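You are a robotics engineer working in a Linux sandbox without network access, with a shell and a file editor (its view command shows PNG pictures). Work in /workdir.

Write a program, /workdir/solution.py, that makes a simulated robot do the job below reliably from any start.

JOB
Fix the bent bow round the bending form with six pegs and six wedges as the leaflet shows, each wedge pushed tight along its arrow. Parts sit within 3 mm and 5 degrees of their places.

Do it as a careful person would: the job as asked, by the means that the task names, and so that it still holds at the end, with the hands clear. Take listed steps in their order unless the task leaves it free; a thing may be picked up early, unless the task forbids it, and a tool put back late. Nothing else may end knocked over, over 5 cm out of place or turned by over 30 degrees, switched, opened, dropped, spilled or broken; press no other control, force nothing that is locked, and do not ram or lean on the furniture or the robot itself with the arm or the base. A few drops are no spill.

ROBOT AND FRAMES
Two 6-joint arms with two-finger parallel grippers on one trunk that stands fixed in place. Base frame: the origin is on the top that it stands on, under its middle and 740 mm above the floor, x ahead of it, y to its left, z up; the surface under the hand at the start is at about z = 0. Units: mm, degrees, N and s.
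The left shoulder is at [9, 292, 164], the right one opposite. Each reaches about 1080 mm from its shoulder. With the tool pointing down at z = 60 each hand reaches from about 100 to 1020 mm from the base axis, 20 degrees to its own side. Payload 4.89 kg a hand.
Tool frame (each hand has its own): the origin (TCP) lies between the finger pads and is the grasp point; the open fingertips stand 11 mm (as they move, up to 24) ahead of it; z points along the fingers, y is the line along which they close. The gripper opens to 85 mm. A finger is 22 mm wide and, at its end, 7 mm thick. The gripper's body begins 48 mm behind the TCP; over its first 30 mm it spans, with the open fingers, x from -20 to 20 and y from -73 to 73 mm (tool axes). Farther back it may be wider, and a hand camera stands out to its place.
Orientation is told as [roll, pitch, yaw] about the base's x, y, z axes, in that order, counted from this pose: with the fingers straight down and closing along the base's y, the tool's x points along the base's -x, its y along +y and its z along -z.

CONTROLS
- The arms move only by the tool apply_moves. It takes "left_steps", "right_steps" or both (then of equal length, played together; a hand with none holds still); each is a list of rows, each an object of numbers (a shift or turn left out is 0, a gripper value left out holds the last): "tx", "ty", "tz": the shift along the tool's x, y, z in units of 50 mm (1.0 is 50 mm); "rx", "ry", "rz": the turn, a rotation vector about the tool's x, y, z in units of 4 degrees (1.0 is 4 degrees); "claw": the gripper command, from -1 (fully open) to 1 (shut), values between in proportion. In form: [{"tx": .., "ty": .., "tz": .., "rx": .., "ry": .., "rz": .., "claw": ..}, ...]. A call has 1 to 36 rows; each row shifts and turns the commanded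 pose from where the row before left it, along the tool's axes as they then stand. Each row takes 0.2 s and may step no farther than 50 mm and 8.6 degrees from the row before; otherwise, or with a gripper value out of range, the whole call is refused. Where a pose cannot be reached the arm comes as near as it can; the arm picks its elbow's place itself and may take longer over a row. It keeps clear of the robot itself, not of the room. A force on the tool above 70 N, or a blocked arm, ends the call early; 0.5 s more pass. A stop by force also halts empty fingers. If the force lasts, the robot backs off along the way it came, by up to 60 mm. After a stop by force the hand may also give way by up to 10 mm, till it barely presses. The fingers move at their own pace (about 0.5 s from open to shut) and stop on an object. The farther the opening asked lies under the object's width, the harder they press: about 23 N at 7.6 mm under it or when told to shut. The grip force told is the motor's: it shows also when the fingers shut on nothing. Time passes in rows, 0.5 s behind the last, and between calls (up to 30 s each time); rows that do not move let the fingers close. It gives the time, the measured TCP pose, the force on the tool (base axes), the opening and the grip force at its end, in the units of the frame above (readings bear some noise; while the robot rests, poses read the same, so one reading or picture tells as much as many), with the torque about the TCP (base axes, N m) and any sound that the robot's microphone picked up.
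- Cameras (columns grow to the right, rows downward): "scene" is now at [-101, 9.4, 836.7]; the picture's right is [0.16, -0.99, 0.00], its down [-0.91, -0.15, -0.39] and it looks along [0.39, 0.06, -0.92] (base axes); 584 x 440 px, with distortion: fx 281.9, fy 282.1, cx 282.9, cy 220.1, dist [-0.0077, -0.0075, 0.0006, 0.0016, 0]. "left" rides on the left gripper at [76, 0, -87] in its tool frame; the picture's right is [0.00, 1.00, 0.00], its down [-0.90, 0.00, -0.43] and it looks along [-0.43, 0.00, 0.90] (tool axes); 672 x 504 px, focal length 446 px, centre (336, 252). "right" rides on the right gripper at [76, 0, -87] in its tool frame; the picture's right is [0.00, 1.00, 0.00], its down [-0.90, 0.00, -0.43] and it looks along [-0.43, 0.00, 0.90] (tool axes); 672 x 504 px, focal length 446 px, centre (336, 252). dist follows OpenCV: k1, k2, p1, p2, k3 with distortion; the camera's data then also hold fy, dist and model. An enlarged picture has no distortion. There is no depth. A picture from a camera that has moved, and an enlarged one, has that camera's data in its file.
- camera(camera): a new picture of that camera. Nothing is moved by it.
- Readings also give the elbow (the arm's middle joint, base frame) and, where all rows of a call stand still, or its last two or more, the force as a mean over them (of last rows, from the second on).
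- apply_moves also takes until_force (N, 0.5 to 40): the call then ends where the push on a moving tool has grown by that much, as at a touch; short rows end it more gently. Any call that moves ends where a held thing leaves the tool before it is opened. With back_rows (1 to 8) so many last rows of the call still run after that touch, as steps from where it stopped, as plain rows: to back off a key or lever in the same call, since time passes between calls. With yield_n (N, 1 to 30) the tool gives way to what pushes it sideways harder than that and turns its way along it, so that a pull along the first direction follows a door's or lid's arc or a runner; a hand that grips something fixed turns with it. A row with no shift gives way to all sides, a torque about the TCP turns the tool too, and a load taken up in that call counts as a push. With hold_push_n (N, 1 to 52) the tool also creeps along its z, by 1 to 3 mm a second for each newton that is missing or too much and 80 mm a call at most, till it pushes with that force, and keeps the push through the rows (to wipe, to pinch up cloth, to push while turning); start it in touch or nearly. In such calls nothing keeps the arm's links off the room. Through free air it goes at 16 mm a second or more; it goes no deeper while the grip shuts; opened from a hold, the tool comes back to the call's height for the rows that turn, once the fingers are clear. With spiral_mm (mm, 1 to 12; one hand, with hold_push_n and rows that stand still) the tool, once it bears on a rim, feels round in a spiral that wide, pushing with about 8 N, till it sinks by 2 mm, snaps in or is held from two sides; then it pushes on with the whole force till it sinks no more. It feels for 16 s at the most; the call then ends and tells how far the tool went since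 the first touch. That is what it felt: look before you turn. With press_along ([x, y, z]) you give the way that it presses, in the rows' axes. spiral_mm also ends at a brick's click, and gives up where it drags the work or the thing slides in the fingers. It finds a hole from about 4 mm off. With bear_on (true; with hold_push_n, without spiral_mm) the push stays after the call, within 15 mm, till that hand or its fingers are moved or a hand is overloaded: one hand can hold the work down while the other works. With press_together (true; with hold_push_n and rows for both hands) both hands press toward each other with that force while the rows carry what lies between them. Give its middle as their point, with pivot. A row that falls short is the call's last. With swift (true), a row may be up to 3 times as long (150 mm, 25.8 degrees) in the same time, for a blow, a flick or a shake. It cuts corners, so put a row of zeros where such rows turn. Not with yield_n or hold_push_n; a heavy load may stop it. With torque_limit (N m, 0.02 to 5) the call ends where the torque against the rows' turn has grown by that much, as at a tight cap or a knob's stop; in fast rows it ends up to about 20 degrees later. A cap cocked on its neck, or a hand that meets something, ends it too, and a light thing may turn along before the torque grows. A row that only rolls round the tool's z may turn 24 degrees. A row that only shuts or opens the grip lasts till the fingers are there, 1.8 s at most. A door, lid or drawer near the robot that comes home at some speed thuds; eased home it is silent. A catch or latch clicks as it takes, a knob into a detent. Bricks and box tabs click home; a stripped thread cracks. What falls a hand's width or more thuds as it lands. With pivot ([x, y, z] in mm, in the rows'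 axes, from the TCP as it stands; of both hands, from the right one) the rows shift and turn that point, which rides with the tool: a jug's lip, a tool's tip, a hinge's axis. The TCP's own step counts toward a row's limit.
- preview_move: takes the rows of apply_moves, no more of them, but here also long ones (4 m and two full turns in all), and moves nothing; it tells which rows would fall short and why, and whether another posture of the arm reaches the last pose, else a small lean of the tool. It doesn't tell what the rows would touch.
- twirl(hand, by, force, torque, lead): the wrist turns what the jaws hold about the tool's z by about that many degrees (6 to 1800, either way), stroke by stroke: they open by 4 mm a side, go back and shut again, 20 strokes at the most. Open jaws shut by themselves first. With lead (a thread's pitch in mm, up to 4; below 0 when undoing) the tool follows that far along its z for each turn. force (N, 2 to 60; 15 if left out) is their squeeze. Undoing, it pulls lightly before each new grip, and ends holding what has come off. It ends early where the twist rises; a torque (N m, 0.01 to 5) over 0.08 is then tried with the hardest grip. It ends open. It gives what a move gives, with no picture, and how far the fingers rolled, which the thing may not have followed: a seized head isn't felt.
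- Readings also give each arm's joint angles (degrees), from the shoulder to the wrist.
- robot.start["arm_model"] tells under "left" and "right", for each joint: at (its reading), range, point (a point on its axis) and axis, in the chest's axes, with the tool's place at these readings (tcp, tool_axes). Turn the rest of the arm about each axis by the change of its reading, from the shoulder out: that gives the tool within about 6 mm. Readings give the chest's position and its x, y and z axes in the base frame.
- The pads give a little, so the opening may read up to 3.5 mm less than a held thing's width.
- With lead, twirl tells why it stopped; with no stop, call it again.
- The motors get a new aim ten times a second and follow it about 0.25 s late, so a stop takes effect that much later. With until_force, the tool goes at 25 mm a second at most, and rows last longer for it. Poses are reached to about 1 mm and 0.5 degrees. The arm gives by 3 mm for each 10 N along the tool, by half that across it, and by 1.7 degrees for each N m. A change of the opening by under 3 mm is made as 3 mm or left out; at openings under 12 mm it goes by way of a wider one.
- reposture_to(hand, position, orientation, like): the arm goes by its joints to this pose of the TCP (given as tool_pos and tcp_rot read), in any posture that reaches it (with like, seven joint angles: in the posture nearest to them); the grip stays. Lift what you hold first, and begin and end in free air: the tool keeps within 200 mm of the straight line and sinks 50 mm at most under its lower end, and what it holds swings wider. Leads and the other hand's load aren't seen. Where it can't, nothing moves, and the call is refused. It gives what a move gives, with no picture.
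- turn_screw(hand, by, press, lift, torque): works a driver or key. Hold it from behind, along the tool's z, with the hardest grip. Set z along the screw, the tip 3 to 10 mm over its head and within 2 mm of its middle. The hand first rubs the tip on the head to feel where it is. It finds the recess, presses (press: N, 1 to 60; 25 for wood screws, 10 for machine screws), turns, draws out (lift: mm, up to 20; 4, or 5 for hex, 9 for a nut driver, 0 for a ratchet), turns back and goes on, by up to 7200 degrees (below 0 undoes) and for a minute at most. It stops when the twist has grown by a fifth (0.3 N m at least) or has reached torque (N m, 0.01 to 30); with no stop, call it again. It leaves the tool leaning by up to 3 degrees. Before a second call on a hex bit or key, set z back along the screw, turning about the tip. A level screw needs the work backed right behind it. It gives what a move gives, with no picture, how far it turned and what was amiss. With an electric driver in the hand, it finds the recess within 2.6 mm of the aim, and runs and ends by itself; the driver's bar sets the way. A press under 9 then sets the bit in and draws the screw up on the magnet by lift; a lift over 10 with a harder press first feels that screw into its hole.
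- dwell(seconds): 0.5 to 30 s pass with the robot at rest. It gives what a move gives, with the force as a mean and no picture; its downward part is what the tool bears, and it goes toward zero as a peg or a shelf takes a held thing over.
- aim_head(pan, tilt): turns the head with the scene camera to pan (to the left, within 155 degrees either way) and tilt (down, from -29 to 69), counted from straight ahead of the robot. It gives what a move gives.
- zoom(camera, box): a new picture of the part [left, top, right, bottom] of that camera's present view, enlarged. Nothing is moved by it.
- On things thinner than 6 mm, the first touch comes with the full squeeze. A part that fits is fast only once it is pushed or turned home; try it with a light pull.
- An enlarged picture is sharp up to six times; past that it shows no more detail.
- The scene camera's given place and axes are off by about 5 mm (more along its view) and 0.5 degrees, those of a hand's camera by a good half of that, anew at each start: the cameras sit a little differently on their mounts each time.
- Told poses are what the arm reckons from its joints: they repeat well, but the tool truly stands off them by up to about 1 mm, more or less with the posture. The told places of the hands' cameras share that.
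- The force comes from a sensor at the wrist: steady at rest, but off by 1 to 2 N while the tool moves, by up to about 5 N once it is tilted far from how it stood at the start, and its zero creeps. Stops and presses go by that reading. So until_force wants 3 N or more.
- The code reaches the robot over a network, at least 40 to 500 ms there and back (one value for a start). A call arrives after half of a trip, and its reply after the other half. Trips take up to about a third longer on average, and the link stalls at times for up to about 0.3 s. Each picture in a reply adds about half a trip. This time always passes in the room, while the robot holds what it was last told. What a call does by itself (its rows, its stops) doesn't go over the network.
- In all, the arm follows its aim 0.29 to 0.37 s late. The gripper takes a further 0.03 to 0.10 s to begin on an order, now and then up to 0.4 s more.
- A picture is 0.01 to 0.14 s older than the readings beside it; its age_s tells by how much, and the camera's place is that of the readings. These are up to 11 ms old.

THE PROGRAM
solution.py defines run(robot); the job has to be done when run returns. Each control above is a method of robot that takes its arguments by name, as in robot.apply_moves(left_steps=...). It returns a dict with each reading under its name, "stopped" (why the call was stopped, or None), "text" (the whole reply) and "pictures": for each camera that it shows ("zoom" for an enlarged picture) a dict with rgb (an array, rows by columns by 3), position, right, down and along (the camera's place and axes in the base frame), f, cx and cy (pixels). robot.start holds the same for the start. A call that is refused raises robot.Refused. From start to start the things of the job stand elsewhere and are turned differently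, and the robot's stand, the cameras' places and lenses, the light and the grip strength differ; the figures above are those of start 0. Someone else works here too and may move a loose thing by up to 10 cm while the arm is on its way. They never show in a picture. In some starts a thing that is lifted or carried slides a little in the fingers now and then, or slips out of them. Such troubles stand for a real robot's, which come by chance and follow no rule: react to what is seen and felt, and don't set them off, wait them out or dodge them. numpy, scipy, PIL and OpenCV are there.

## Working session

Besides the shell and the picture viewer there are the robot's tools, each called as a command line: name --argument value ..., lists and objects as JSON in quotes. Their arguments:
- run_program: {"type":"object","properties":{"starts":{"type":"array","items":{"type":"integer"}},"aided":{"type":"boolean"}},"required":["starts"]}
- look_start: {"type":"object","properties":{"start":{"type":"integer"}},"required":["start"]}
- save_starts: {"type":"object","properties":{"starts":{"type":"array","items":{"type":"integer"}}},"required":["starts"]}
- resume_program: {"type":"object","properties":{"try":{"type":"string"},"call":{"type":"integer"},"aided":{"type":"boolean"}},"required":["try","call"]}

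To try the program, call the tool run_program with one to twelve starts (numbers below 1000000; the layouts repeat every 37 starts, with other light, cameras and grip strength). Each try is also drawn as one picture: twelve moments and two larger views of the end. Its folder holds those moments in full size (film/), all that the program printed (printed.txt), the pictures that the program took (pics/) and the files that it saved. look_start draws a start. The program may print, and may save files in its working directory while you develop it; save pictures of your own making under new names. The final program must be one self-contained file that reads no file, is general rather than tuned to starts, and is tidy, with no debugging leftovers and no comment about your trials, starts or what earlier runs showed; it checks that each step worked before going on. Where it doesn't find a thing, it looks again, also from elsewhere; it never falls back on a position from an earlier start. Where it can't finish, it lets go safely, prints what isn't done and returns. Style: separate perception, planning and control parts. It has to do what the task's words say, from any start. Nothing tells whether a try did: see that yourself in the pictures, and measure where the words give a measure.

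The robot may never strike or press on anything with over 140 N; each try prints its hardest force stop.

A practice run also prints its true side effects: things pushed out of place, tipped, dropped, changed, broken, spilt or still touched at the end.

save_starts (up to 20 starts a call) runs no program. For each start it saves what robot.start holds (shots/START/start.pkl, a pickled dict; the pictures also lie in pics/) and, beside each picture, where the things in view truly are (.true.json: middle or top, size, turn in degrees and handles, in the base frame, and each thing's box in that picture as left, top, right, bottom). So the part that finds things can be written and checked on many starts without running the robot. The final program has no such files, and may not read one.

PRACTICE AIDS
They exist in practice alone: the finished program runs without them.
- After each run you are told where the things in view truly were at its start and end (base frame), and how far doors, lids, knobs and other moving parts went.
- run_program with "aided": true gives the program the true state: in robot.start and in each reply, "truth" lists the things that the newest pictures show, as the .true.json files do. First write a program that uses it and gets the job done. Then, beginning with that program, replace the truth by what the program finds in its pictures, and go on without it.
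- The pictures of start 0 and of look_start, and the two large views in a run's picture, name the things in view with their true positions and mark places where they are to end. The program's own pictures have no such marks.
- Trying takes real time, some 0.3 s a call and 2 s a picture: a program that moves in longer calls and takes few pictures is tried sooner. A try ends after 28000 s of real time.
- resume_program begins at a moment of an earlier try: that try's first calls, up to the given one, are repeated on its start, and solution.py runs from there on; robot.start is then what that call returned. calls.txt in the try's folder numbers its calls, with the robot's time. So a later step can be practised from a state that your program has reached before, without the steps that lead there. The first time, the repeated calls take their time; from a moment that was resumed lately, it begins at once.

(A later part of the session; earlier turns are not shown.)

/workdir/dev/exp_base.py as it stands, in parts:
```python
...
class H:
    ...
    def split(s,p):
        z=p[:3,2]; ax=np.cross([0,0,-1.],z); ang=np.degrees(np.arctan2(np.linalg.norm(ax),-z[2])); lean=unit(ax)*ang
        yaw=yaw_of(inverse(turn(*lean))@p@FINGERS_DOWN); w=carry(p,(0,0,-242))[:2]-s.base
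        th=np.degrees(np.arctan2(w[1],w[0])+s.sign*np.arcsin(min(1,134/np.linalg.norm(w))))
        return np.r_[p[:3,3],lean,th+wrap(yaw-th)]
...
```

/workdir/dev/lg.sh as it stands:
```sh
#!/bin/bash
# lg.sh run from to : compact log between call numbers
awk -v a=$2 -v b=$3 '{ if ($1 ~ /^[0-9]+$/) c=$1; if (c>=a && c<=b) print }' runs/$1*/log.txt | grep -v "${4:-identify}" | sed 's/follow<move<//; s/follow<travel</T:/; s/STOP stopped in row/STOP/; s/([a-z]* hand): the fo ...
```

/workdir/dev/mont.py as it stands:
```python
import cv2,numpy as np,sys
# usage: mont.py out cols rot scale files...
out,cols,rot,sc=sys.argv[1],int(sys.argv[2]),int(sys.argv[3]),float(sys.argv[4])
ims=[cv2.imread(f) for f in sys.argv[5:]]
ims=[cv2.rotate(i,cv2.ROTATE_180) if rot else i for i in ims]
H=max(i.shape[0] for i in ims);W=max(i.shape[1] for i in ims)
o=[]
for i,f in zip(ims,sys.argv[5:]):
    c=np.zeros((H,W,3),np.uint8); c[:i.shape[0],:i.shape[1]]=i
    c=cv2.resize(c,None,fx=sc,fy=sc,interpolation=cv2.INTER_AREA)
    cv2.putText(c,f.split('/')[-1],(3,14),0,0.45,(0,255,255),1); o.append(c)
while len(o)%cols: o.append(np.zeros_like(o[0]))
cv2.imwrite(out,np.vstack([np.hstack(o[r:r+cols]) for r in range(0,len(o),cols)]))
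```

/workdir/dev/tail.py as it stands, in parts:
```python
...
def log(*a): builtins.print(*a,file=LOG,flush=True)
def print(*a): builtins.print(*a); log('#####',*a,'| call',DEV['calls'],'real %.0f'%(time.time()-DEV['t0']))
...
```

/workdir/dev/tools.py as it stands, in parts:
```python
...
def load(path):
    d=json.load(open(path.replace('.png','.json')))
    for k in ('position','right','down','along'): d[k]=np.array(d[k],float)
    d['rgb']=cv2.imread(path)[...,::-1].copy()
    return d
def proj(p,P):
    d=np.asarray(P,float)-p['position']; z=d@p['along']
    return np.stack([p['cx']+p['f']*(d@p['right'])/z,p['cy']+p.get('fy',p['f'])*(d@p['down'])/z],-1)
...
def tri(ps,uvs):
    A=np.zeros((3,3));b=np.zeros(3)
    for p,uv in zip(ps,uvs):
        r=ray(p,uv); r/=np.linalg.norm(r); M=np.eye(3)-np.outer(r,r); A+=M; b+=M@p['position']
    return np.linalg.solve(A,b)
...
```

```bash
cd /workdir; dev/lg.sh 020_start50 64 110; echo; dev/lg.sh 020_start61 64 150 | cut -c1-180
```

```text
 64 zoom survey<get_ready<attempt 'scene', 'box': [225, 135, 346, 235]}
  find wedge []
 65 zoom survey<get_ready<attempt 'scene', 'box': [126, 129, 261, 224]}
  find wedge []
##### done: find the parts | call 65 real 86
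 67 t111.9 l T:look_over rows 31 [253.9, 404.6, 230.4] [0.1, -0.2, -4.8] F [0.6, 0.3, 0.4] w 0.0 
 68 camera look_over<look_for<fetch 'left'}
  find bow [('BOW_FLAT', '(296.2,405.9,0.0) yaw -146.9 tilt 0.0', [([288.0, 401.0, 10.0], 123.0, 0)])]
 70 t120.2 l T:rest rows 31 [-5.6, 794.1, 339.7] [0.0, 0.1, 79.9] F [0.3, 0.8, -0.6] w 0.0 
 72 t128.6 r T:approach rows 36 [226.1, -65.1, 111.8] [0.1, 0.3, 138.8] F [-0.2, 0.0, 0.5] w 31.8 
 73 t131.7 r T:approach rows 12 [245.2, 310.4, 111.0] [0.0, 0.0, 153.1] F [-0.6, 0.0, 0.4] w 31.8 
  MOVE BOW_FLAT (296.2,405.9,0.0) yaw -146.9 tilt 0.0 take (247.6,310.3,27.0) yaw 153.1 tilt 0.0 target (383.3,45.4,40.0) yaw 0.1 tilt 0.0 parked None w 14
 74 camera confirm<fetch<lay_bow 'right'}
   refit bow (295.0,406.2,0.0) yaw -146.4 tilt 0.0 0.91 [([288.0, 401.0, 10.0], 123.0, 0)]
 75 t136.6 r pick rows 19 [247.5, 310.4, 27.0] [0.0, 0.0, 153.6] F [-0.3, 0.2, 0.4] w 31.8 
 76 t137.9 r set_opening<pick<fetch rows 2 [247.5, 310.4, 27.0] [0.0, 0.0, 153.5] F [0.0, -0.1, 0.2] w 14.8 
 77 t140.4 r pick rows 9 [247.8, 309.9, 111.2] [0.6, 0.3, 153.5] F [-0.6, -1.2, -2.0] w 15.2 
 79 t148.8 r T:lay_bow rows 36 [289.3, -95.7, 108.5] [0.3, 0.0, -28.0] F [-0.8, 0.1, -1.3] w 14.8 
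 80 t152.5 r T:lay_bow rows 15 [477.2, 100.9, 111.5] [0.5, 0.3, -59.5] F [-0.2, -0.1, -0.7] w 14.8 
 82 t159.5 l T:lay_bow rows 30 [277.2, 46.5, 239.7] [0.1, 0.2, 0.2] F [-0.4, 0.8, 0.3] w 0.0 
 83 camera measure<lower_bow<<genexpr> 'left'}
  load bow moved [-4.97 -0.28  3.55] [-0.33  6.92  3.7 ] 0.82 (383.3,48.8,90.4) yaw -3.3 tilt 7.4 [([394.0, 48.0, 90.0], -94.0, 8)]
 84 t162.1 r move_exactly rows 4 [475.6, 101.9, 103.5] [0.0, -2.2, -58.4] F [-0.9, -0.4, -0.4] w 14.8  right hand out of reach, approached as far as the arm can=row 2 (row 2: the arm would meet the other arm; s
##### lay the bow: the right hand fell short | call 84 real 121
 85 t163.4 r rise rows 3 [475.3, 101.8, 123.9] [0.0, -2.2, -58.4] F [-0.7, 0.5, -1.0] w 14.8 
 86 t168.1 r let_go rows 21 [475.6, 101.9, 112.7] [0.0, -2.2, -58.4] F [0.0, -0.3, 0.2] w 14.8  right hand out of reach, approached as far as the arm can=row 3 (row 3: the arm would meet the other arm; short by
##### lay the bow: the right hand fell short | call 86 real 128
 87 t169.2 r rise rows 2 [475.5, 101.9, 123.9] [0.0, -2.2, -58.4] F [-0.3, 0.7, -1.4] w 14.8 
 88 t173.9 r let_go rows 21 [475.8, 101.8, 112.4] [0.0, -2.2, -58.4] F [-0.2, 0.5, -0.5] w 14.8  right hand out of reach, approached as far as the arm can=row 3 (row 3: the arm would meet the other arm; short b
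##### lay the bow: the right hand fell short | call 88 real 135
 89 t175.0 r rise rows 2 [475.1, 102.2, 123.7] [0.0, -2.2, -58.4] F [-0.1, 0.0, -1.1] w 14.8 
 90 t179.2 r let_go rows 21 [475.0, 101.9, 112.7] [0.0, -2.2, -58.4] F [-0.5, 0.4, -0.7] w 14.8  right hand out of reach, approached as far as the arm can=row 3 (row 3: the arm would meet the other arm; short b
##### lay the bow: the right hand fell short | call 90 real 141
 91 t180.3 r rise rows 2 [475.1, 102.0, 123.7] [0.0, -2.2, -58.4] F [-0.3, 0.2, -1.3] w 14.8 
 92 t184.9 r let_go rows 21 [475.3, 102.2, 113.5] [0.0, -2.2, -58.4] F [-0.7, 0.6, -0.7] w 14.8  right hand out of reach, approached as far as the arm can=row 3 (row 3: the arm would meet the other arm; short b
##### lay the bow: the right hand fell short | call 92 real 148
 93 t186.0 r rise rows 2 [475.5, 102.3, 124.3] [0.0, -2.2, -58.4] F [-0.3, 0.2, -1.4] w 14.8 
 94 t190.8 r let_go rows 22 [475.5, 102.0, 113.3] [0.0, -2.2, -58.4] F [-0.6, 0.3, -0.4] w 14.8  right hand out of reach, approached as far as the arm can=row 3 (row 3: the arm would meet the other arm; short b
##### lay the bow: the right hand fell short | call 94 real 155
 95 t191.9 r rise rows 2 [475.6, 102.1, 124.2] [0.0, -2.2, -58.4] F [-0.5, -0.4, -0.5] w 14.8 
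 96 t197.4 r let_go rows 22 [475.7, 102.5, 113.6] [0.0, -2.2, -58.4] F [-0.2, 0.0, -0.4] w 14.8  right hand out of reach, approached as far as the arm can=row 3 (row 3: the arm would meet the other arm; short b
##### lay the bow: the right hand fell short | call 96 real 165
 97 t198.5 r rise rows 2 [475.3, 102.5, 124.0] [0.0, -2.2, -58.4] F [0.0, 0.1, -1.6] w 14.8 
 98 t202.8 r let_go rows 21 [475.2, 102.5, 113.1] [0.0, -2.2, -58.4] F [-0.1, 0.2, -1.0] w 14.8  right hand out of reach, approached as far as the arm can=row 3 (row 3: the arm would meet the other arm; short b
##### lay the bow: the right hand fell short | call 98 real 172
 99 t203.9 r rise rows 2 [475.2, 102.7, 124.2] [0.0, -2.2, -58.4] F [0.0, 0.5, -0.7] w 14.8 
 100 t209.4 r let_go rows 22 [475.3, 102.5, 113.9] [0.0, -2.2, -58.4] F [-0.3, 0.0, -0.2] w 14.8  right hand out of reach, approached as far as the arm can=row 3 (row 3: the arm would meet the other arm; short 
 102 t216.3 l T:rest rows 30 [-5.8, 795.0, 337.5] [-0.2, 0.2, 79.9] F [-0.2, 0.2, -0.1] w 0.0 
 104 t224.7 r T:rest rows 36 [349.2, -684.0, 111.1] [0.3, -0.9, -71.9] F [-0.5, 0.2, -1.3] w 14.8 
 105 t230.7 r T:rest rows 26 [-7.7, -794.1, 335.1] [0.3, 0.2, -79.8] F [-0.2, -0.2, -1.2] w 14.8 
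##### NOT DONE: lay the bow | call 105 real 199
##### NOT DONE: set the left crown peg | call 105 real 199
##### NOT DONE: set the left leg peg | call 105 real 199
##### NOT DONE: set the left shoulder peg | call 105 real 199
##### NOT DONE: set the right crown peg | call 105 real 199
##### NOT DONE: set the right leg peg | call 105 real 199
##### NOT DONE: set the right shoulder peg | call 105 real 199
##### NOT DONE: drive the left crown wedge | call 105 real 199
##### NOT DONE: drive the left leg wedge | call 105 real 199
##### NOT DONE: drive the left shoulder wedge | call 105 real 199
##### NOT DONE: check the wedges with the left ones in | call 105 real 199
##### NOT DONE: drive the right crown wedge | call 105 real 199
##### NOT DONE: drive the right leg wedge | call 105 real 199
##### NOT DONE: drive the right shoulder wedge | call 105 real 199
##### NOT DONE: check the wedges with the right ones in | call 105 real 199

 64 zoom survey<get_ready<attempt 'scene', 'box': [212, 101, 363, 217]}
  find wedge []
 65 zoom survey<get_ready<attempt 'scene', 'box': [84, 99, 246, 213]}
  find wedge []
##### done: find the parts | call 65 real 91
 67 t125.2 l T:look_over rows 32 [219.3, 354.3, 229.0] [0.0, 0.0, 30.6] F [0.0, -0.2, -0.3] w 0.0 
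 68 camera look_over<look_for<fetch 'left'}
  find bow []
 70 t134.2 l T:rest rows 32 [-4.6, 794.3, 340.9] [0.4, -0.1, 80.1] F [-0.5, 0.4, -0.5] w 0.0 
 71 zoom survey<search<approach 'scene', 'box': [0, 0, 583, 439]}
  find bow [('BOW_FLAT', '(259.4,374.8,-0.0) yaw -168.6 tilt 0.0', [([249.0, 371.0, 10.0], 100.0, 0)])]
 72 zoom survey<search<approach 'scene', 'box': [46, 155, 255, 322]}
  find bow [('BOW_FLAT', '(258.5,373.1,-0.0) yaw -169.5 tilt 0.0', [([249.0, 371.0, 10.0], 100.0, 0)])]
 74 t145.8 l T:look_over rows 32 [218.1, 352.5, 231.5] [-0.4, 0.0, 30.5] F [0.3, -0.1, -0.1] w 0.0 
 75 camera look_over<look_for<search 'left'}
  find bow []
 77 t150.0 l T:look_over rows 10 [413.4, 117.7, 228.9] [0.2, 0.2, -40.4] F [-0.4, 0.2, -0.2] w 0.0 
 78 camera look_over<look_for<search 'left'}
  find bow []
 80 t153.5 l T:look_over rows 6 [420.5, -77.0, 230.6] [0.0, 0.0, -54.1] F [-0.4, 0.1, 0.2] w 0.0 
 81 camera look_over<look_for<search 'left'}
  find bow []
 83 t156.9 l T:look_over rows 8 [224.9, 126.1, 229.1] [0.2, -0.1, -60.9] F [-0.1, -0.4, 0.0] w 0.0 
 84 camera look_over<look_for<search 'left'}
  find bow []
 86 t166.4 l T:rest rows 36 [-5.0, 794.6, 340.4] [0.3, 0.1, 80.0] F [-0.2, 0.2, -0.1] w 0.0 
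 88 t175.0 r T:look_over rows 36 [224.0, -134.2, 229.0] [0.0, 0.1, 60.2] F [-0.4, 0.9, 0.3] w 0.0 
 89 camera look_over<look_for<search 'right'}
  find bow []
 91 t179.0 r T:look_over rows 11 [615.9, 72.0, 230.2] [0.0, 0.2, 41.3] F [-1.1, -0.2, -0.5] w 0.0 
 92 camera look_over<look_for<search 'right'}
  find bow []
 94 t182.1 r T:look_over rows 6 [611.2, -121.4, 229.7] [0.1, -0.1, 28.6] F [-0.8, 0.9, -0.4] w 0.0 
 95 camera look_over<look_for<search 'right'}
  find bow []
 97 t188.2 r T:rest rows 22 [-5.3, -795.1, 338.8] [0.0, -0.1, -80.1] F [-1.0, 0.5, 0.1] w 0.0 
 99 t195.0 l T:look_over rows 27 [408.4, 305.8, 230.4] [0.1, 0.0, -17.9] F [-0.2, -0.1, 0.2] w 0.0 
 100 camera look_over<look_for<search 'left'}
  find bow []
 102 t202.9 l T:rest rows 27 [-4.0, 796.4, 339.4] [-0.2, 0.0, 79.7] F [-0.2, -0.4, -0.1] w 0.0 
 104 t209.7 r T:look_over rows 27 [407.1, -312.1, 232.1] [0.1, -0.2, 16.9] F [0.2, 0.3, -0.1] w 0.0 
 105 camera look_over<look_for<search 'right'}
  find bow []
 107 t217.8 r T:rest rows 27 [-5.3, -794.5, 340.2] [0.1, 0.0, -79.7] F [-0.7, 0.4, -1.0] w 0.0 
 109 t226.2 l T:look_over rows 35 [211.9, 315.3, 229.3] [0.0, 0.0, -34.4] F [0.1, -0.4, 0.2] w 0.0 
 110 camera look_over<look_for<search 'left'}
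  find bow [('BOW_FLAT', '(258.4,372.8,0.0) yaw -169.5 tilt 0.0', [([249.0, 371.0, 10.0], 100.0, 0)])]
 112 t235.8 l T:rest rows 35 [-4.0, 794.1, 341.2] [0.4, -0.1, 79.7] F [-0.1, -0.4, -0.2] w 0.0 
 114 t244.7 r T:approach rows 36 [486.7, -166.4, 111.7] [-0.2, -0.1, 72.3] F [-0.4, 0.4, 0.2] w 31.8 
 115 t249.4 r T:approach rows 19 [184.3, 303.1, 110.5] [-0.3, 0.1, 130.1] F [0.0, -0.1, -0.5] w 31.8 
  MOVE BOW_FLAT (258.4,372.8,0.0) yaw -169.5 tilt 0.0 take (176.8,303.2,27.0) yaw 130.5 tilt 0.0 target (383.1,-4.4,40.0) yaw 0.1 tilt 0.0 parked None w 14
 116 camera confirm<fetch<lay_bow 'right'}
   refit bow (258.7,373.3,0.0) yaw -169.8 tilt 0.0 0.9 [([249.0, 371.0, 10.0], 100.0, 0)]
 117 t254.8 r pick rows 19 [176.4, 303.9, 26.9] [0.1, -0.2, 130.1] F [-0.7, 0.5, 1.0] w 31.8 
 118 t256.4 r set_opening<pick<fetch rows 2 [176.4, 304.1, 27.3] [0.3, 0.1, 130.0] F [0.6, 0.3, 1.4] w 14.8 
 119 t259.2 r pick rows 9 [176.4, 303.3, 111.6] [0.5, -0.1, 130.0] F [-0.8, 0.8, -1.9] w 15.2 
 121 t265.5 r T:lay_bow rows 25 [478.7, 50.4, 113.8] [0.5, -0.5, -59.7] F [0.2, 0.0, 0.0] w 15.2 
 122 preview left hand would fall short: row 35 (row  (row 35: the arm would meet the other arm; short by 3.0 mm and 0.0 degrees; no clear postu
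 124 t273.1 l T:lay_bow rows 31 [277.6, 0.2, 242.3] [0.2, 0.0, 0.6] F [-0.8, 0.0, 0.1] w 0.0  left hand out of reach, approached as far as the arm can=row 29 (row 29: the arm would
 125 camera measure<lower_bow<<genexpr> 'left'}
  load bow moved [ 4.3   0.85 -1.73] [ 0.26 12.81  0.34] 0.44 (383.5,-0.1,98.3) yaw 1.1 tilt 12.3 [([397.0, -5.0, 96.0], -91.0, 23)]
 126 t276.6 r move_exactly rows 4 [477.0, 49.5, 83.2] [-0.2, 0.0, -60.7] F [0.2, -0.9, 0.1] w 15.2 
 127 t279.1 r lower rows 9 [477.7, 48.7, 58.1] [-0.9, -0.2, -60.4] F [-0.6, 0.0, 2.2] w 15.9 STOP 9 
 128 camera measure<lower_bow<<genexpr> 'left'}
  load bow moved [-1.97  0.28 -2.9 ] [ 3.02 -0.84  0.82] 0.91 (383.8,-5.2,51.6) yaw -0.8 tilt 4.4 [([395.0, -5.0, 51.0], -91.0, 6)]
 129 t283.1 r lower_bow rows 6 [477.3, 48.0, 112.5] [-0.4, 0.2, -60.5] F [-0.5, 0.5, -1.9] w 14.8 
 130 camera measure<lower_bow<<genexpr> 'left'}
  load bow moved [0.55 0.82 5.04] [-1.97 -1.1   0.56] 0.78 (382.9,-3.9,96.3) yaw -1.4 tilt 2.5 [([394.0, -5.0, 97.0], -91.0, 2)]
 131 t286.0 r move_exactly rows 4 [475.8, 48.6, 96.3] [1.0, 1.3, -59.6] F [-0.3, 0.2, -0.6] w 14.8  right hand out of reach, approached as far as the arm can=row 3 (row 3: the arm 
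##### lay the bow: the right hand fell short | call 131 real 195
 132 t287.6 r rise rows 3 [475.8, 48.6, 123.5] [1.0, 1.3, -59.6] F [-0.4, 0.8, -1.7] w 14.8 
 133 t292.3 r let_go rows 21 [476.5, 48.3, 109.2] [1.0, 1.3, -59.6] F [0.0, 1.0, 0.0] w 14.8  right hand out of reach, approached as far as the arm can=row 4 (row 4: the arm would 
##### lay the bow: the right hand fell short | call 133 real 202
 134 t293.6 r rise rows 2 [476.7, 48.4, 124.1] [1.0, 1.3, -59.6] F [-0.1, 0.2, -1.9] w 14.8 
 135 t298.7 r let_go rows 22 [476.6, 48.7, 110.6] [1.0, 1.3, -59.6] F [0.0, 0.3, -0.9] w 14.8  right hand out of reach, approached as far as the arm can=row 4 (row 4: the arm would
##### lay the bow: the right hand fell short | call 135 real 209
 136 t299.9 r rise rows 2 [476.4, 48.6, 115.1] [1.0, 1.3, -59.6] F [-0.1, 1.0, -1.1] w 14.8  right hand out of reach, approached as far as the arm can=row 1 (row 1: the arm would m
##### lay the bow: the right hand fell short | call 136 real 210
 137 t301.2 r rise rows 2 [476.3, 48.8, 123.8] [1.0, 1.3, -59.6] F [-0.7, -0.3, -1.8] w 14.8 
 138 t306.9 r let_go rows 21 [476.3, 48.7, 116.3] [1.0, 1.3, -59.6] F [0.0, 0.3, -0.6] w 14.8  right hand out of reach, approached as far as the arm can=row 3 (row 3: the arm would
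##### lay the bow: the right hand fell short | call 138 real 218
 139 t308.3 r rise rows 2 [476.4, 48.8, 123.3] [1.0, 1.3, -59.6] F [-0.7, 0.7, -1.3] w 14.8 
 140 t312.6 r let_go rows 21 [476.3, 48.6, 121.7] [1.0, 1.3, -59.6] F [-0.1, 0.2, -1.2] w 14.8  right hand out of reach, approached as far as the arm can=row 1 (row 1: the arm woul
##### lay the bow: the right hand fell short | call 140 real 225
 141 t313.9 r rise rows 2 [476.4, 48.5, 123.4] [1.0, 1.3, -59.6] F [-1.0, 0.2, -1.3] w 14.8 
 142 t317.8 r let_go rows 21 [476.4, 48.6, 123.0] [1.0, 1.3, -59.6] F [-0.8, 0.3, -1.4] w 14.8  right hand out of reach, approached as far as the arm can=row 1 (row 1: the arm woul
##### lay the bow: the right hand fell short | call 142 real 231
 143 t321.4 r let_go rows 21 [476.4, 48.6, 123.0] [1.0, 1.3, -59.6] F [-0.6, 0.7, -1.1] w 14.8  right hand out of reach, approached as far as the arm can=row 1 (row 1: the arm woul
##### lay the bow: the right hand fell short | call 143 real 236
 144 t325.2 r let_go rows 21 [476.4, 48.6, 123.0] [1.0, 1.3, -59.6] F [-1.0, 0.6, -0.8] w 14.8  right hand out of reach, approached as far as the arm can=row 1 (row 1: the arm woul
 146 t332.9 l T:rest rows 31 [-5.6, 794.0, 340.2] [0.1, -0.1, 79.8] F [-0.6, -0.3, -0.3] w 0.0 
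 148 t341.7 r T:rest rows 36 [236.2, -767.8, 124.1] [-0.2, 0.1, -74.8] F [-1.1, 0.3, -1.7] w 14.8 
 149 t346.4 r T:rest rows 19 [-6.4, -793.9, 341.5] [-0.2, 0.1, -80.1] F [-0.4, 0.7, -2.2] w 14.8 
##### NOT DONE: lay the bow | call 149 real 257
##### NOT DONE: set the left crown peg | call 149 real 257
##### NOT DONE: set the left leg peg | call 149 real 257
##### NOT DONE: set the left shoulder peg | call 149 real 257
##### NOT DONE: set the right crown peg | call 149 real 257
##### NOT DONE: set the right leg peg | call 149 real 257
##### NOT DONE: set the right shoulder peg | call 149 real 257
##### NOT DONE: drive the left crown wedge | call 149 real 257
##### NOT DONE: drive the left leg wedge | call 149 real 257
##### NOT DONE: drive the left shoulder wedge | call 149 real 257
##### NOT DONE: check the wedges with the left ones in | call 149 real 257
##### NOT DONE: drive the right crown wedge | call 149 real 257
##### NOT DONE: drive the right leg wedge | call 149 real 257
##### NOT DONE: drive the right shoulder wedge | call 149 real 257
##### NOT DONE: check the wedges with the right ones in | call 149 real 257
```

```bash
cd /workdir && grep "#####" runs/020_start60/log.txt | sed -n 12,14p; c=$(grep "left ones in" runs/020_start60/log.txt | head -1 | sed 's/.*call \([0-9]*\).*/\1/'); dev/lg.sh 020_start60 $c $((c+32)) xxx 230
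```

```text
##### done: check the wedges with the left ones in | call 309 real 369
##### drive the right crown wedge: no wedge could be taken | call 397 real 477
##### drive the right crown wedge: no wedge could be taken | call 481 real 577
 309 camera measure_wedge<sight_wedge<drive_wedge 'right'}
  arrow [-0.38 -0.78]
  wedge [27.68  0.13  0.39] 0.85 [([391.0, 158.0, 41.0], 169.0, 0)]
##### done: check the wedges with the left ones in | call 309 real 369
 310 preview right hand would fall short: row 26 (row (row 26: the arm would meet the robot's body; short by 5.0 mm and 0.0 degrees; no clear po
 311 preview right hand would fall short: row 36 (row (row 36: the arm would meet the robot's body; short by 5.0 mm and 0.0 degrees; no clear po
 312 preview right hand would fall short: row 36 (row (row 36: the arm would meet the robot's body; short by 5.0 mm and 0.0 degrees; no clear po
 313 preview right hand would fall short: row 36 (row (row 36: the arm would meet the robot's body; short by 6.0 mm and 0.0 degrees; no clear po
 315 t532.0 r T:approach rows 17 [106.9, -23.5, 116.1] [0.1, -15.0, -41.7] F [-0.7, 0.0, 1.0] w 32.1 
  MOVE WEDGE_UPRIGHT (101.6,-14.3,-0.0) yaw 131.7 tilt 0.0 take (117.7,-33.3,33.0) yaw -41.6 tilt 15.0 target (482.4,21.0,41.0) yaw -136.1 tilt 0.0 parked None w 18
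 316 camera confirm<fetch<place_wedge 'right'}
   refit wedge (101.7,-14.9,0.0) yaw 131.4 tilt 0.0 0.1 [([101.0, -15.0, 11.0], 132.0, 0)]
   identify wedge [102. -14.  -0.] ('WEDGE_ON_SIDE', '(99.3,-23.2,0.0) yaw 143.7 tilt 0.0') 0.1
 318 t539.1 r T:look_over rows 28 [98.5, -49.0, 229.4] [-0.1, -0.2, 84.1] F [0.4, 0.6, 0.2] w 0.0 
 319 camera look_over<look_for<look_again 'right'}
   identify wedge [112. -23.   0.] ('WEDGE_UPRIGHT', '(100.6,-14.6,0.0) yaw 132.2 tilt 0.0') 0.76
  find wedge [('WEDGE_UPRIGHT', '(100.6,-14.6,0.0) yaw 132.2 tilt 0.0', [([101.0, -15.0, 11.0], 132.0, 0)])]
 321 t546.6 r T:approach rows 28 [106.0, -24.2, 116.4] [-0.2, -14.8, -41.3] F [-0.6, -0.1, 0.3] w 32.1 
  MOVE WEDGE_UPRIGHT (100.6,-14.6,0.0) yaw 132.2 tilt 0.0 take (116.9,-33.5,33.0) yaw -41.2 tilt 15.0 target (482.4,21.0,41.0) yaw -136.1 tilt 0.0 parked None w 18
 322 camera confirm<fetch<place_wedge 'right'}
   refit wedge (101.8,-14.3,0.0) yaw 130.1 tilt 0.0 0.06 [([101.0, -15.0, 11.0], 132.0, 0)]
   identify wedge [101. -15.   0.] ('WEDGE_UPRIGHT', '(99.3,-16.9,-0.0) yaw 138.0 tilt 0.0') 0.08
 324 t553.9 r T:look_over rows 28 [96.9, -49.2, 230.3] [-0.3, 0.1, 84.5] F [0.2, 0.3, 0.2] w 0.0 
 325 camera look_over<look_for<look_again 'right'}
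   identify wedge [112. -23.   0.] ('WEDGE_UPRIGHT', '(100.7,-14.4,0.0) yaw 132.1 tilt 0.0') 0.8
  find wedge [('WEDGE_UPRIGHT', '(100.7,-14.4,0.0) yaw 132.1 tilt 0.0', [([101.0, -15.0, 11.0], 132.0, 0)])]
 327 t561.3 r T:approach rows 28 [105.4, -23.5, 115.7] [-0.2, -14.9, -41.2] F [-0.4, 0.2, 0.5] w 32.1 
  MOVE WEDGE_UPRIGHT (100.7,-14.4,0.0) yaw 132.1 tilt 0.0 take (116.9,-33.3,33.0) yaw -41.3 tilt 15.0 target (482.4,21.0,41.0) yaw -136.1 tilt 0.0 parked None w 18
 328 camera confirm<fetch<place_wedge 'right'}
   refit wedge (100.9,-15.2,-0.0) yaw 134.4 tilt 0.0 0.06 [([101.0, -15.0, 11.0], 132.0, 0)]
   identify wedge [101. -14.   0.] ('WEDGE_UPRIGHT', '(100.8,-15.2,-0.0) yaw 134.4 tilt 0.0') 0.06
 330 t568.6 r T:look_over rows 28 [97.1, -48.9, 229.9] [0.0, 0.1, 84.1] F [0.5, 0.2, 0.5] w 0.0 
 331 camera look_over<look_for<look_again 'right'}
   identify wedge [112. -23.   0.] ('WEDGE_UPRIGHT', '(100.6,-14.6,0.0) yaw 132.1 tilt 0.0') 0.81
  find wedge [('WEDGE_UPRIGHT', '(100.6,-14.6,0.0) yaw 132.1 tilt 0.0', [([101.0, -15.0, 11.0], 132.0, 0)])]
 333 t575.7 r T:approach rows 28 [106.7, -23.3, 116.4] [0.3, -14.8, -41.2] F [-0.6, 0.0, 0.3] w 32.1 
  MOVE WEDGE_UPRIGHT (100.6,-14.6,0.0) yaw 132.1 tilt 0.0 take (116.9,-33.5,33.0) yaw -41.2 tilt 15.0 target (482.4,21.0,41.0) yaw -136.1 tilt 0.0 parked None w 18
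 334 camera confirm<fetch<place_wedge 'right'}
   refit wedge (101.7,-14.9,-0.0) yaw 132.0 tilt 0.0 0.07 [([101.0, -15.0, 11.0], 132.0, 0)]
   identify wedge [101. -15.   0.] ('WEDGE_UPRIGHT', '(101.1,-15.4,-0.0) yaw 133.8 tilt 0.0') 0.08
 336 t582.8 r T:look_over rows 28 [96.6, -49.0, 229.9] [0.0, 0.1, 84.3] F [0.4, 0.2, -0.2] w 0.0 
 337 camera look_over<look_for<look_again 'right'}
   identify wedge [112. -23.   0.] ('WEDGE_UPRIGHT', '(100.7,-14.4,0.0) yaw 132.2 tilt 0.0') 0.83
  find wedge [('WEDGE_UPRIGHT', '(100.7,-14.4,0.0) yaw 132.2 tilt 0.0', [([101.0, -15.0, 11.0], 132.0, 0)])]
 339 t590.2 r T:approach rows 28 [107.2, -24.0, 116.6] [-0.1, -14.9, -41.0] F [-0.7, 0.2, 0.6] w 32.1 
  MOVE WEDGE_UPRIGHT (100.7,-14.4,0.0) yaw 132.2 tilt 0.0 take (116.9,-33.2,33.0) yaw -41.2 tilt 15.0 target (482.4,21.0,41.0) yaw -136.1 tilt 0.0 parked None w 18
 340 camera confirm<fetch<place_wedge 'right'}
   refit wedge (101.5,-14.8,0.0) yaw 131.6 tilt 0.0 0.08 [([101.0, -15.0, 11.0], 132.0, 0)]
   identify wedge [101. -14.   0.] ('WEDGE_UPRIGHT', '(99.2,-17.1,0.0) yaw 138.9 tilt 0.0') 0.1
```

```bash
cd /workdir && grep -m3 "other arm" runs/020_start50/log.txt runs/020_start61/log.txt | cut -c150-520; python3 dev/mont.py /tmp/m.png 3 0 0.9 runs/020_start60/v316_hover.jpg runs/020_start60/v319_wedge.jpg $(ls runs/020_start61/pics/*_left.png | sed -n 7p) runs/020_start61/v110_bow.jpg runs/020_start61/v125_load.jpg runs/020_start50/film/11*; dev/lg.sh 020_start61 68 68 xxx
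```

```text
.02] w 14.8  right hand out of reach, approached as far as the arm can=row 2 (row 2: the arm would meet the other arm; short by 9.0 mm and 3.0 degrees)
4.8  right hand out of reach, approached as far as the arm can=row 3 (row 3: the arm would meet the other arm; short by 4.0 mm and 0.0 degrees)
w 14.8  right hand out of reach, approached as far as the arm can=row 3 (row 3: the arm would meet the other arm; short by 4.0 mm and 0.0 degrees)
rees; no clear postu
 0.0  left hand out of reach, approached as far as the arm can=row 29 (row 29: the arm would meet the other arm; short by 4.0 mm and 0.0 degrees)
] w 14.8  right hand out of reach, approached as far as the arm can=row 3 (row 3: the arm would meet the other arm; short by 9.0 mm and 1.0 degrees)
 68 camera look_over<look_for<fetch 'left'}
   identify bow [197. 455.   0.] ('BOW_FLAT', '(258.4,373.0,0.0) yaw -169.6 tilt 0.0') 0.34
   identify bow [309. 275.   0.] ('BOW_FLAT', '(258.4,373.1,0.0) yaw -169.6 tilt 0.0') 0.34
  find bow []
```

View /tmp/m.png

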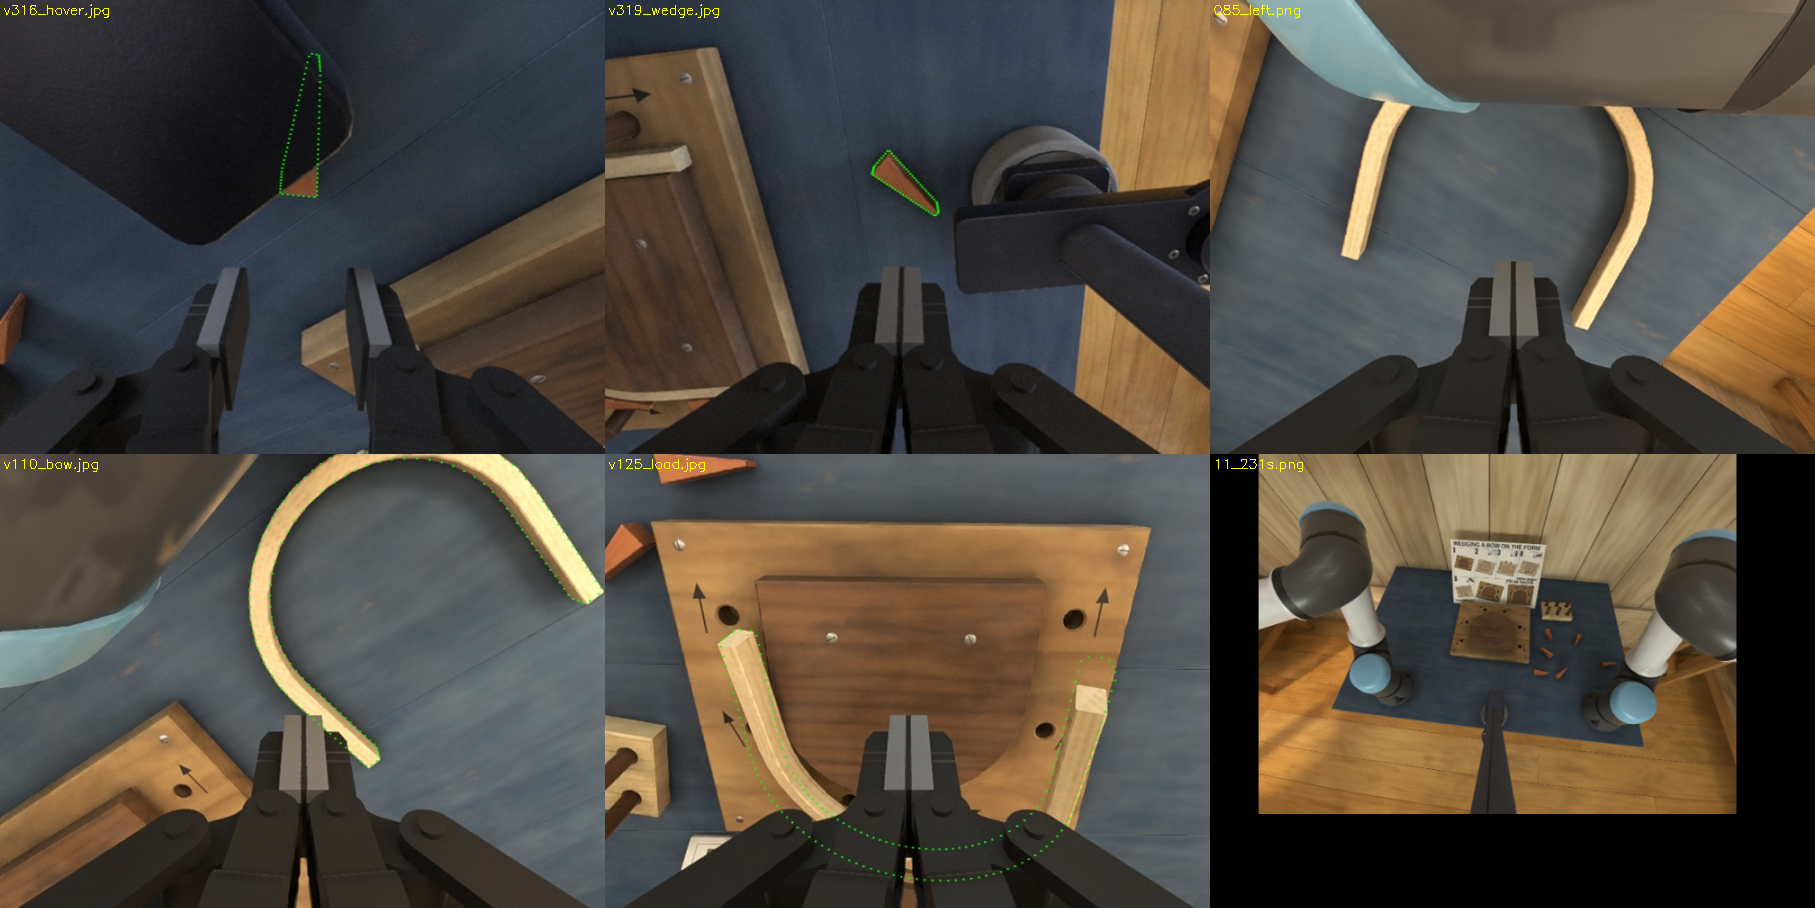

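```bash
cd /workdir/dev && grep -h "load bow" ../runs/01[5-8]*/log.txt ../runs/020*/log.txt | cut -c1-150 | head -40; cat > /tmp/t.py <<'EOF'
import sys; sys.path.insert(0,'/workdir/dev')
from tools import *
import glob,re,os
run='/workdir/runs/020_start60'
pics=[p for p in sorted(glob.glob(run+'/pics/*.png'),key=lambda p:int(os.path.basename(p).split('_')[0])) if not os.path.basename(p).startswith('000')]
calls=[int(m[1]) for l in open(run+'/log.txt') for m in [re.match(r' (\d+) (camera|zoom)',l)] if m]
P=dict(zip(calls,pics)); print(P[316],P[319]); a,b=load(P[316]),load(P[319]); print(a['position'],b['position'])
for u,v in (((222,272),(391,232)),((391,139),(394,325)),((222,272),(394,325)),((391,139),(391,232))):
    x=tri([a,b],[u,v]); print(x.round(),proj(a,x).round(),u,proj(b,x).round(),v)
cv2.imwrite('/tmp/m.png',cv2.resize(np.hstack([(255*(p['rgb'][...,::-1]/255.)**0.5).astype(np.uint8) for p in (a,b)]),None,fx=1.4,fy=1.4))
EOF
python3 /tmp/t.py
```

```text
  load bow moved [1.04 0.68 3.48] [-0.14  0.2  -0.4 ] 0.92 (381.0,44.2,78.7) yaw -0.0 tilt 0.4 [([390.0, 45.0, 78.0], -89.0, 1)]
  load bow moved [-0.01  0.18  0.05] [-0.07  0.01  0.08] 0.92 (378.2,45.6,81.6) yaw -0.3 tilt 0.3 [([388.0, 45.0, 81.0], -90.0, 0)]
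  load bow moved [-0.12  0.29  0.12] [0.15 0.04 0.51] 0.85 (382.9,47.8,94.3) yaw -0.5 tilt 0.2 [([394.0, 46.0, 94.0], -91.0, 0)]
  load bow moved [-0.03 -0.08 -0.14] [-0.08 -0.01 -0.03] 0.93 (383.0,46.6,40.3) yaw 0.1 tilt 0.1 [([394.0, 45.0, 40.0], -90.0, 0)]
  load bow moved [-0.35  0.13  0.28] [-0.33 -0.04  0.18] 0.81 (381.1,46.1,93.9) yaw -0.6 tilt 0.2 [([391.0, 45.0, 94.0], -90.0, 1)]
  load bow moved [-0.19  0.05 -0.09] [ 0.08 -0.02 -0.08] 0.92 (381.4,45.2,40.1) yaw -0.4 tilt 0.2 [([391.0, 45.0, 40.0], -90.0, 0)]
  load bow moved [-0.02  0.21 -0.12] [0.09 0.02 0.42] 0.84 (383.0,-3.4,94.5) yaw -0.3 tilt 0.2 [([392.0, -4.0, 94.0], -90.0, 0)]
  load bow moved [-0.07  0.24 -0.17] [ 0.1   0.02 -0.09] 0.9 (382.0,-3.6,40.3) yaw -0.1 tilt 0.3 [([391.0, -5.0, 40.0], -90.0, 0)]
  load bow moved [-0.05  0.3  -0.07] [ 0.06 -0.06  0.1 ] 0.75 (378.7,-55.4,95.5) yaw 0.2 tilt 0.3 [([390.0, -56.0, 95.0], -90.0, 0)]
  load bow moved [-0.12  0.15 -0.15] [ 0.1  -0.04 -0.14] 0.87 (378.1,-54.8,40.4) yaw 0.3 tilt 0.3 [([389.0, -55.0, 40.0], -90.0, 0)]
  load bow moved [-0.13 -0.08  0.08] [-0.08 -0.01  0.94] 0.83 (377.4,46.4,95.4) yaw -1.1 tilt 0.2 [([387.0, 46.0, 95.0], -91.0, 0)]
  load bow moved [-0.18 -0.13 -0.12] [ 0.12 -0.04 -0.27] 0.92 (378.3,44.7,40.0) yaw 0.1 tilt 0.3 [([388.0, 45.0, 40.0], -90.0, 0)]
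  load bow moved [-0.01  0.24 -0.01] [-0.    0.05  0.34] 0.72 (382.6,46.5,94.4) yaw 0.1 tilt 0.3 [([393.0, 47.0, 94.0], -90.0, 1)]
  load bow moved [ 0.03  0.29 -0.2 ] [ 0.17  0.03 -0.12] 0.84 (382.1,45.4,40.5) yaw 0.1 tilt 0.2 [([392.0, 45.0, 40.0], -90.0, 0)]
  load bow moved [-0.13  0.22  0.  ] [ 0.01  0.   -0.19] 0.84 (376.1,-55.8,93.8) yaw 0.4 tilt 0.0 [([388.0, -55.0, 94.0], -90.0, 0)]
  load bow moved [-0.03  0.09  0.1 ] [-0.08 -0.01 -0.09] 0.95 (376.3,-55.3,40.5) yaw 0.2 tilt 0.2 [([388.0, -55.0, 40.0], -90.0, 0)]
  load bow moved [-4.97 -0.28  3.55] [-0.33  6.92  3.7 ] 0.82 (383.3,48.8,90.4) yaw -3.3 tilt 7.4 [([394.0, 48.0, 90.0], -94.0, 8)]
  load bow moved [-0.36  0.03 -0.01] [0.03 0.   0.24] 0.77 (382.1,46.0,95.0) yaw 0.1 tilt 0.4 [([393.0, 46.0, 95.0], -90.0, 0)]
  load bow moved [-0.16 -0.03  0.03] [-0.03 -0.02  0.04] 0.92 (380.4,45.1,40.5) yaw 0.1 tilt 0.2 [([391.0, 45.0, 40.0], -90.0, 0)]
  load bow moved [ 4.3   0.85 -1.73] [ 0.26 12.81  0.34] 0.44 (383.5,-0.1,98.3) yaw 1.1 tilt 12.3 [([397.0, -5.0, 96.0], -91.0, 23)]
  load bow moved [-1.97  0.28 -2.9 ] [ 3.02 -0.84  0.82] 0.91 (383.8,-5.2,51.6) yaw -0.8 tilt 4.4 [([395.0, -5.0, 51.0], -91.0, 6)]
  load bow moved [0.55 0.82 5.04] [-1.97 -1.1   0.56] 0.78 (382.9,-3.9,96.3) yaw -1.4 tilt 2.5 [([394.0, -5.0, 97.0], -91.0, 2)]
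/workdir/runs/020_start60/pics/356_right.png /workdir/runs/020_start60/pics/360_right.png
[ 35.1  40.3 180.4] [  90.2 -125.6  316.4]
[ 72. -31. 100.] [219. 271.] (222, 272) [390. 233.] (391, 232)
[ 71.  24. 105.] [399. 143.] (391, 139) [396. 323.] (394, 325)
[ 66.   1. 133.] [278. 300.] (222, 272) [411. 317.] (394, 325)
[79.  2. 53.] [337. 126.] (391, 139) [373. 250.] (391, 232)
```

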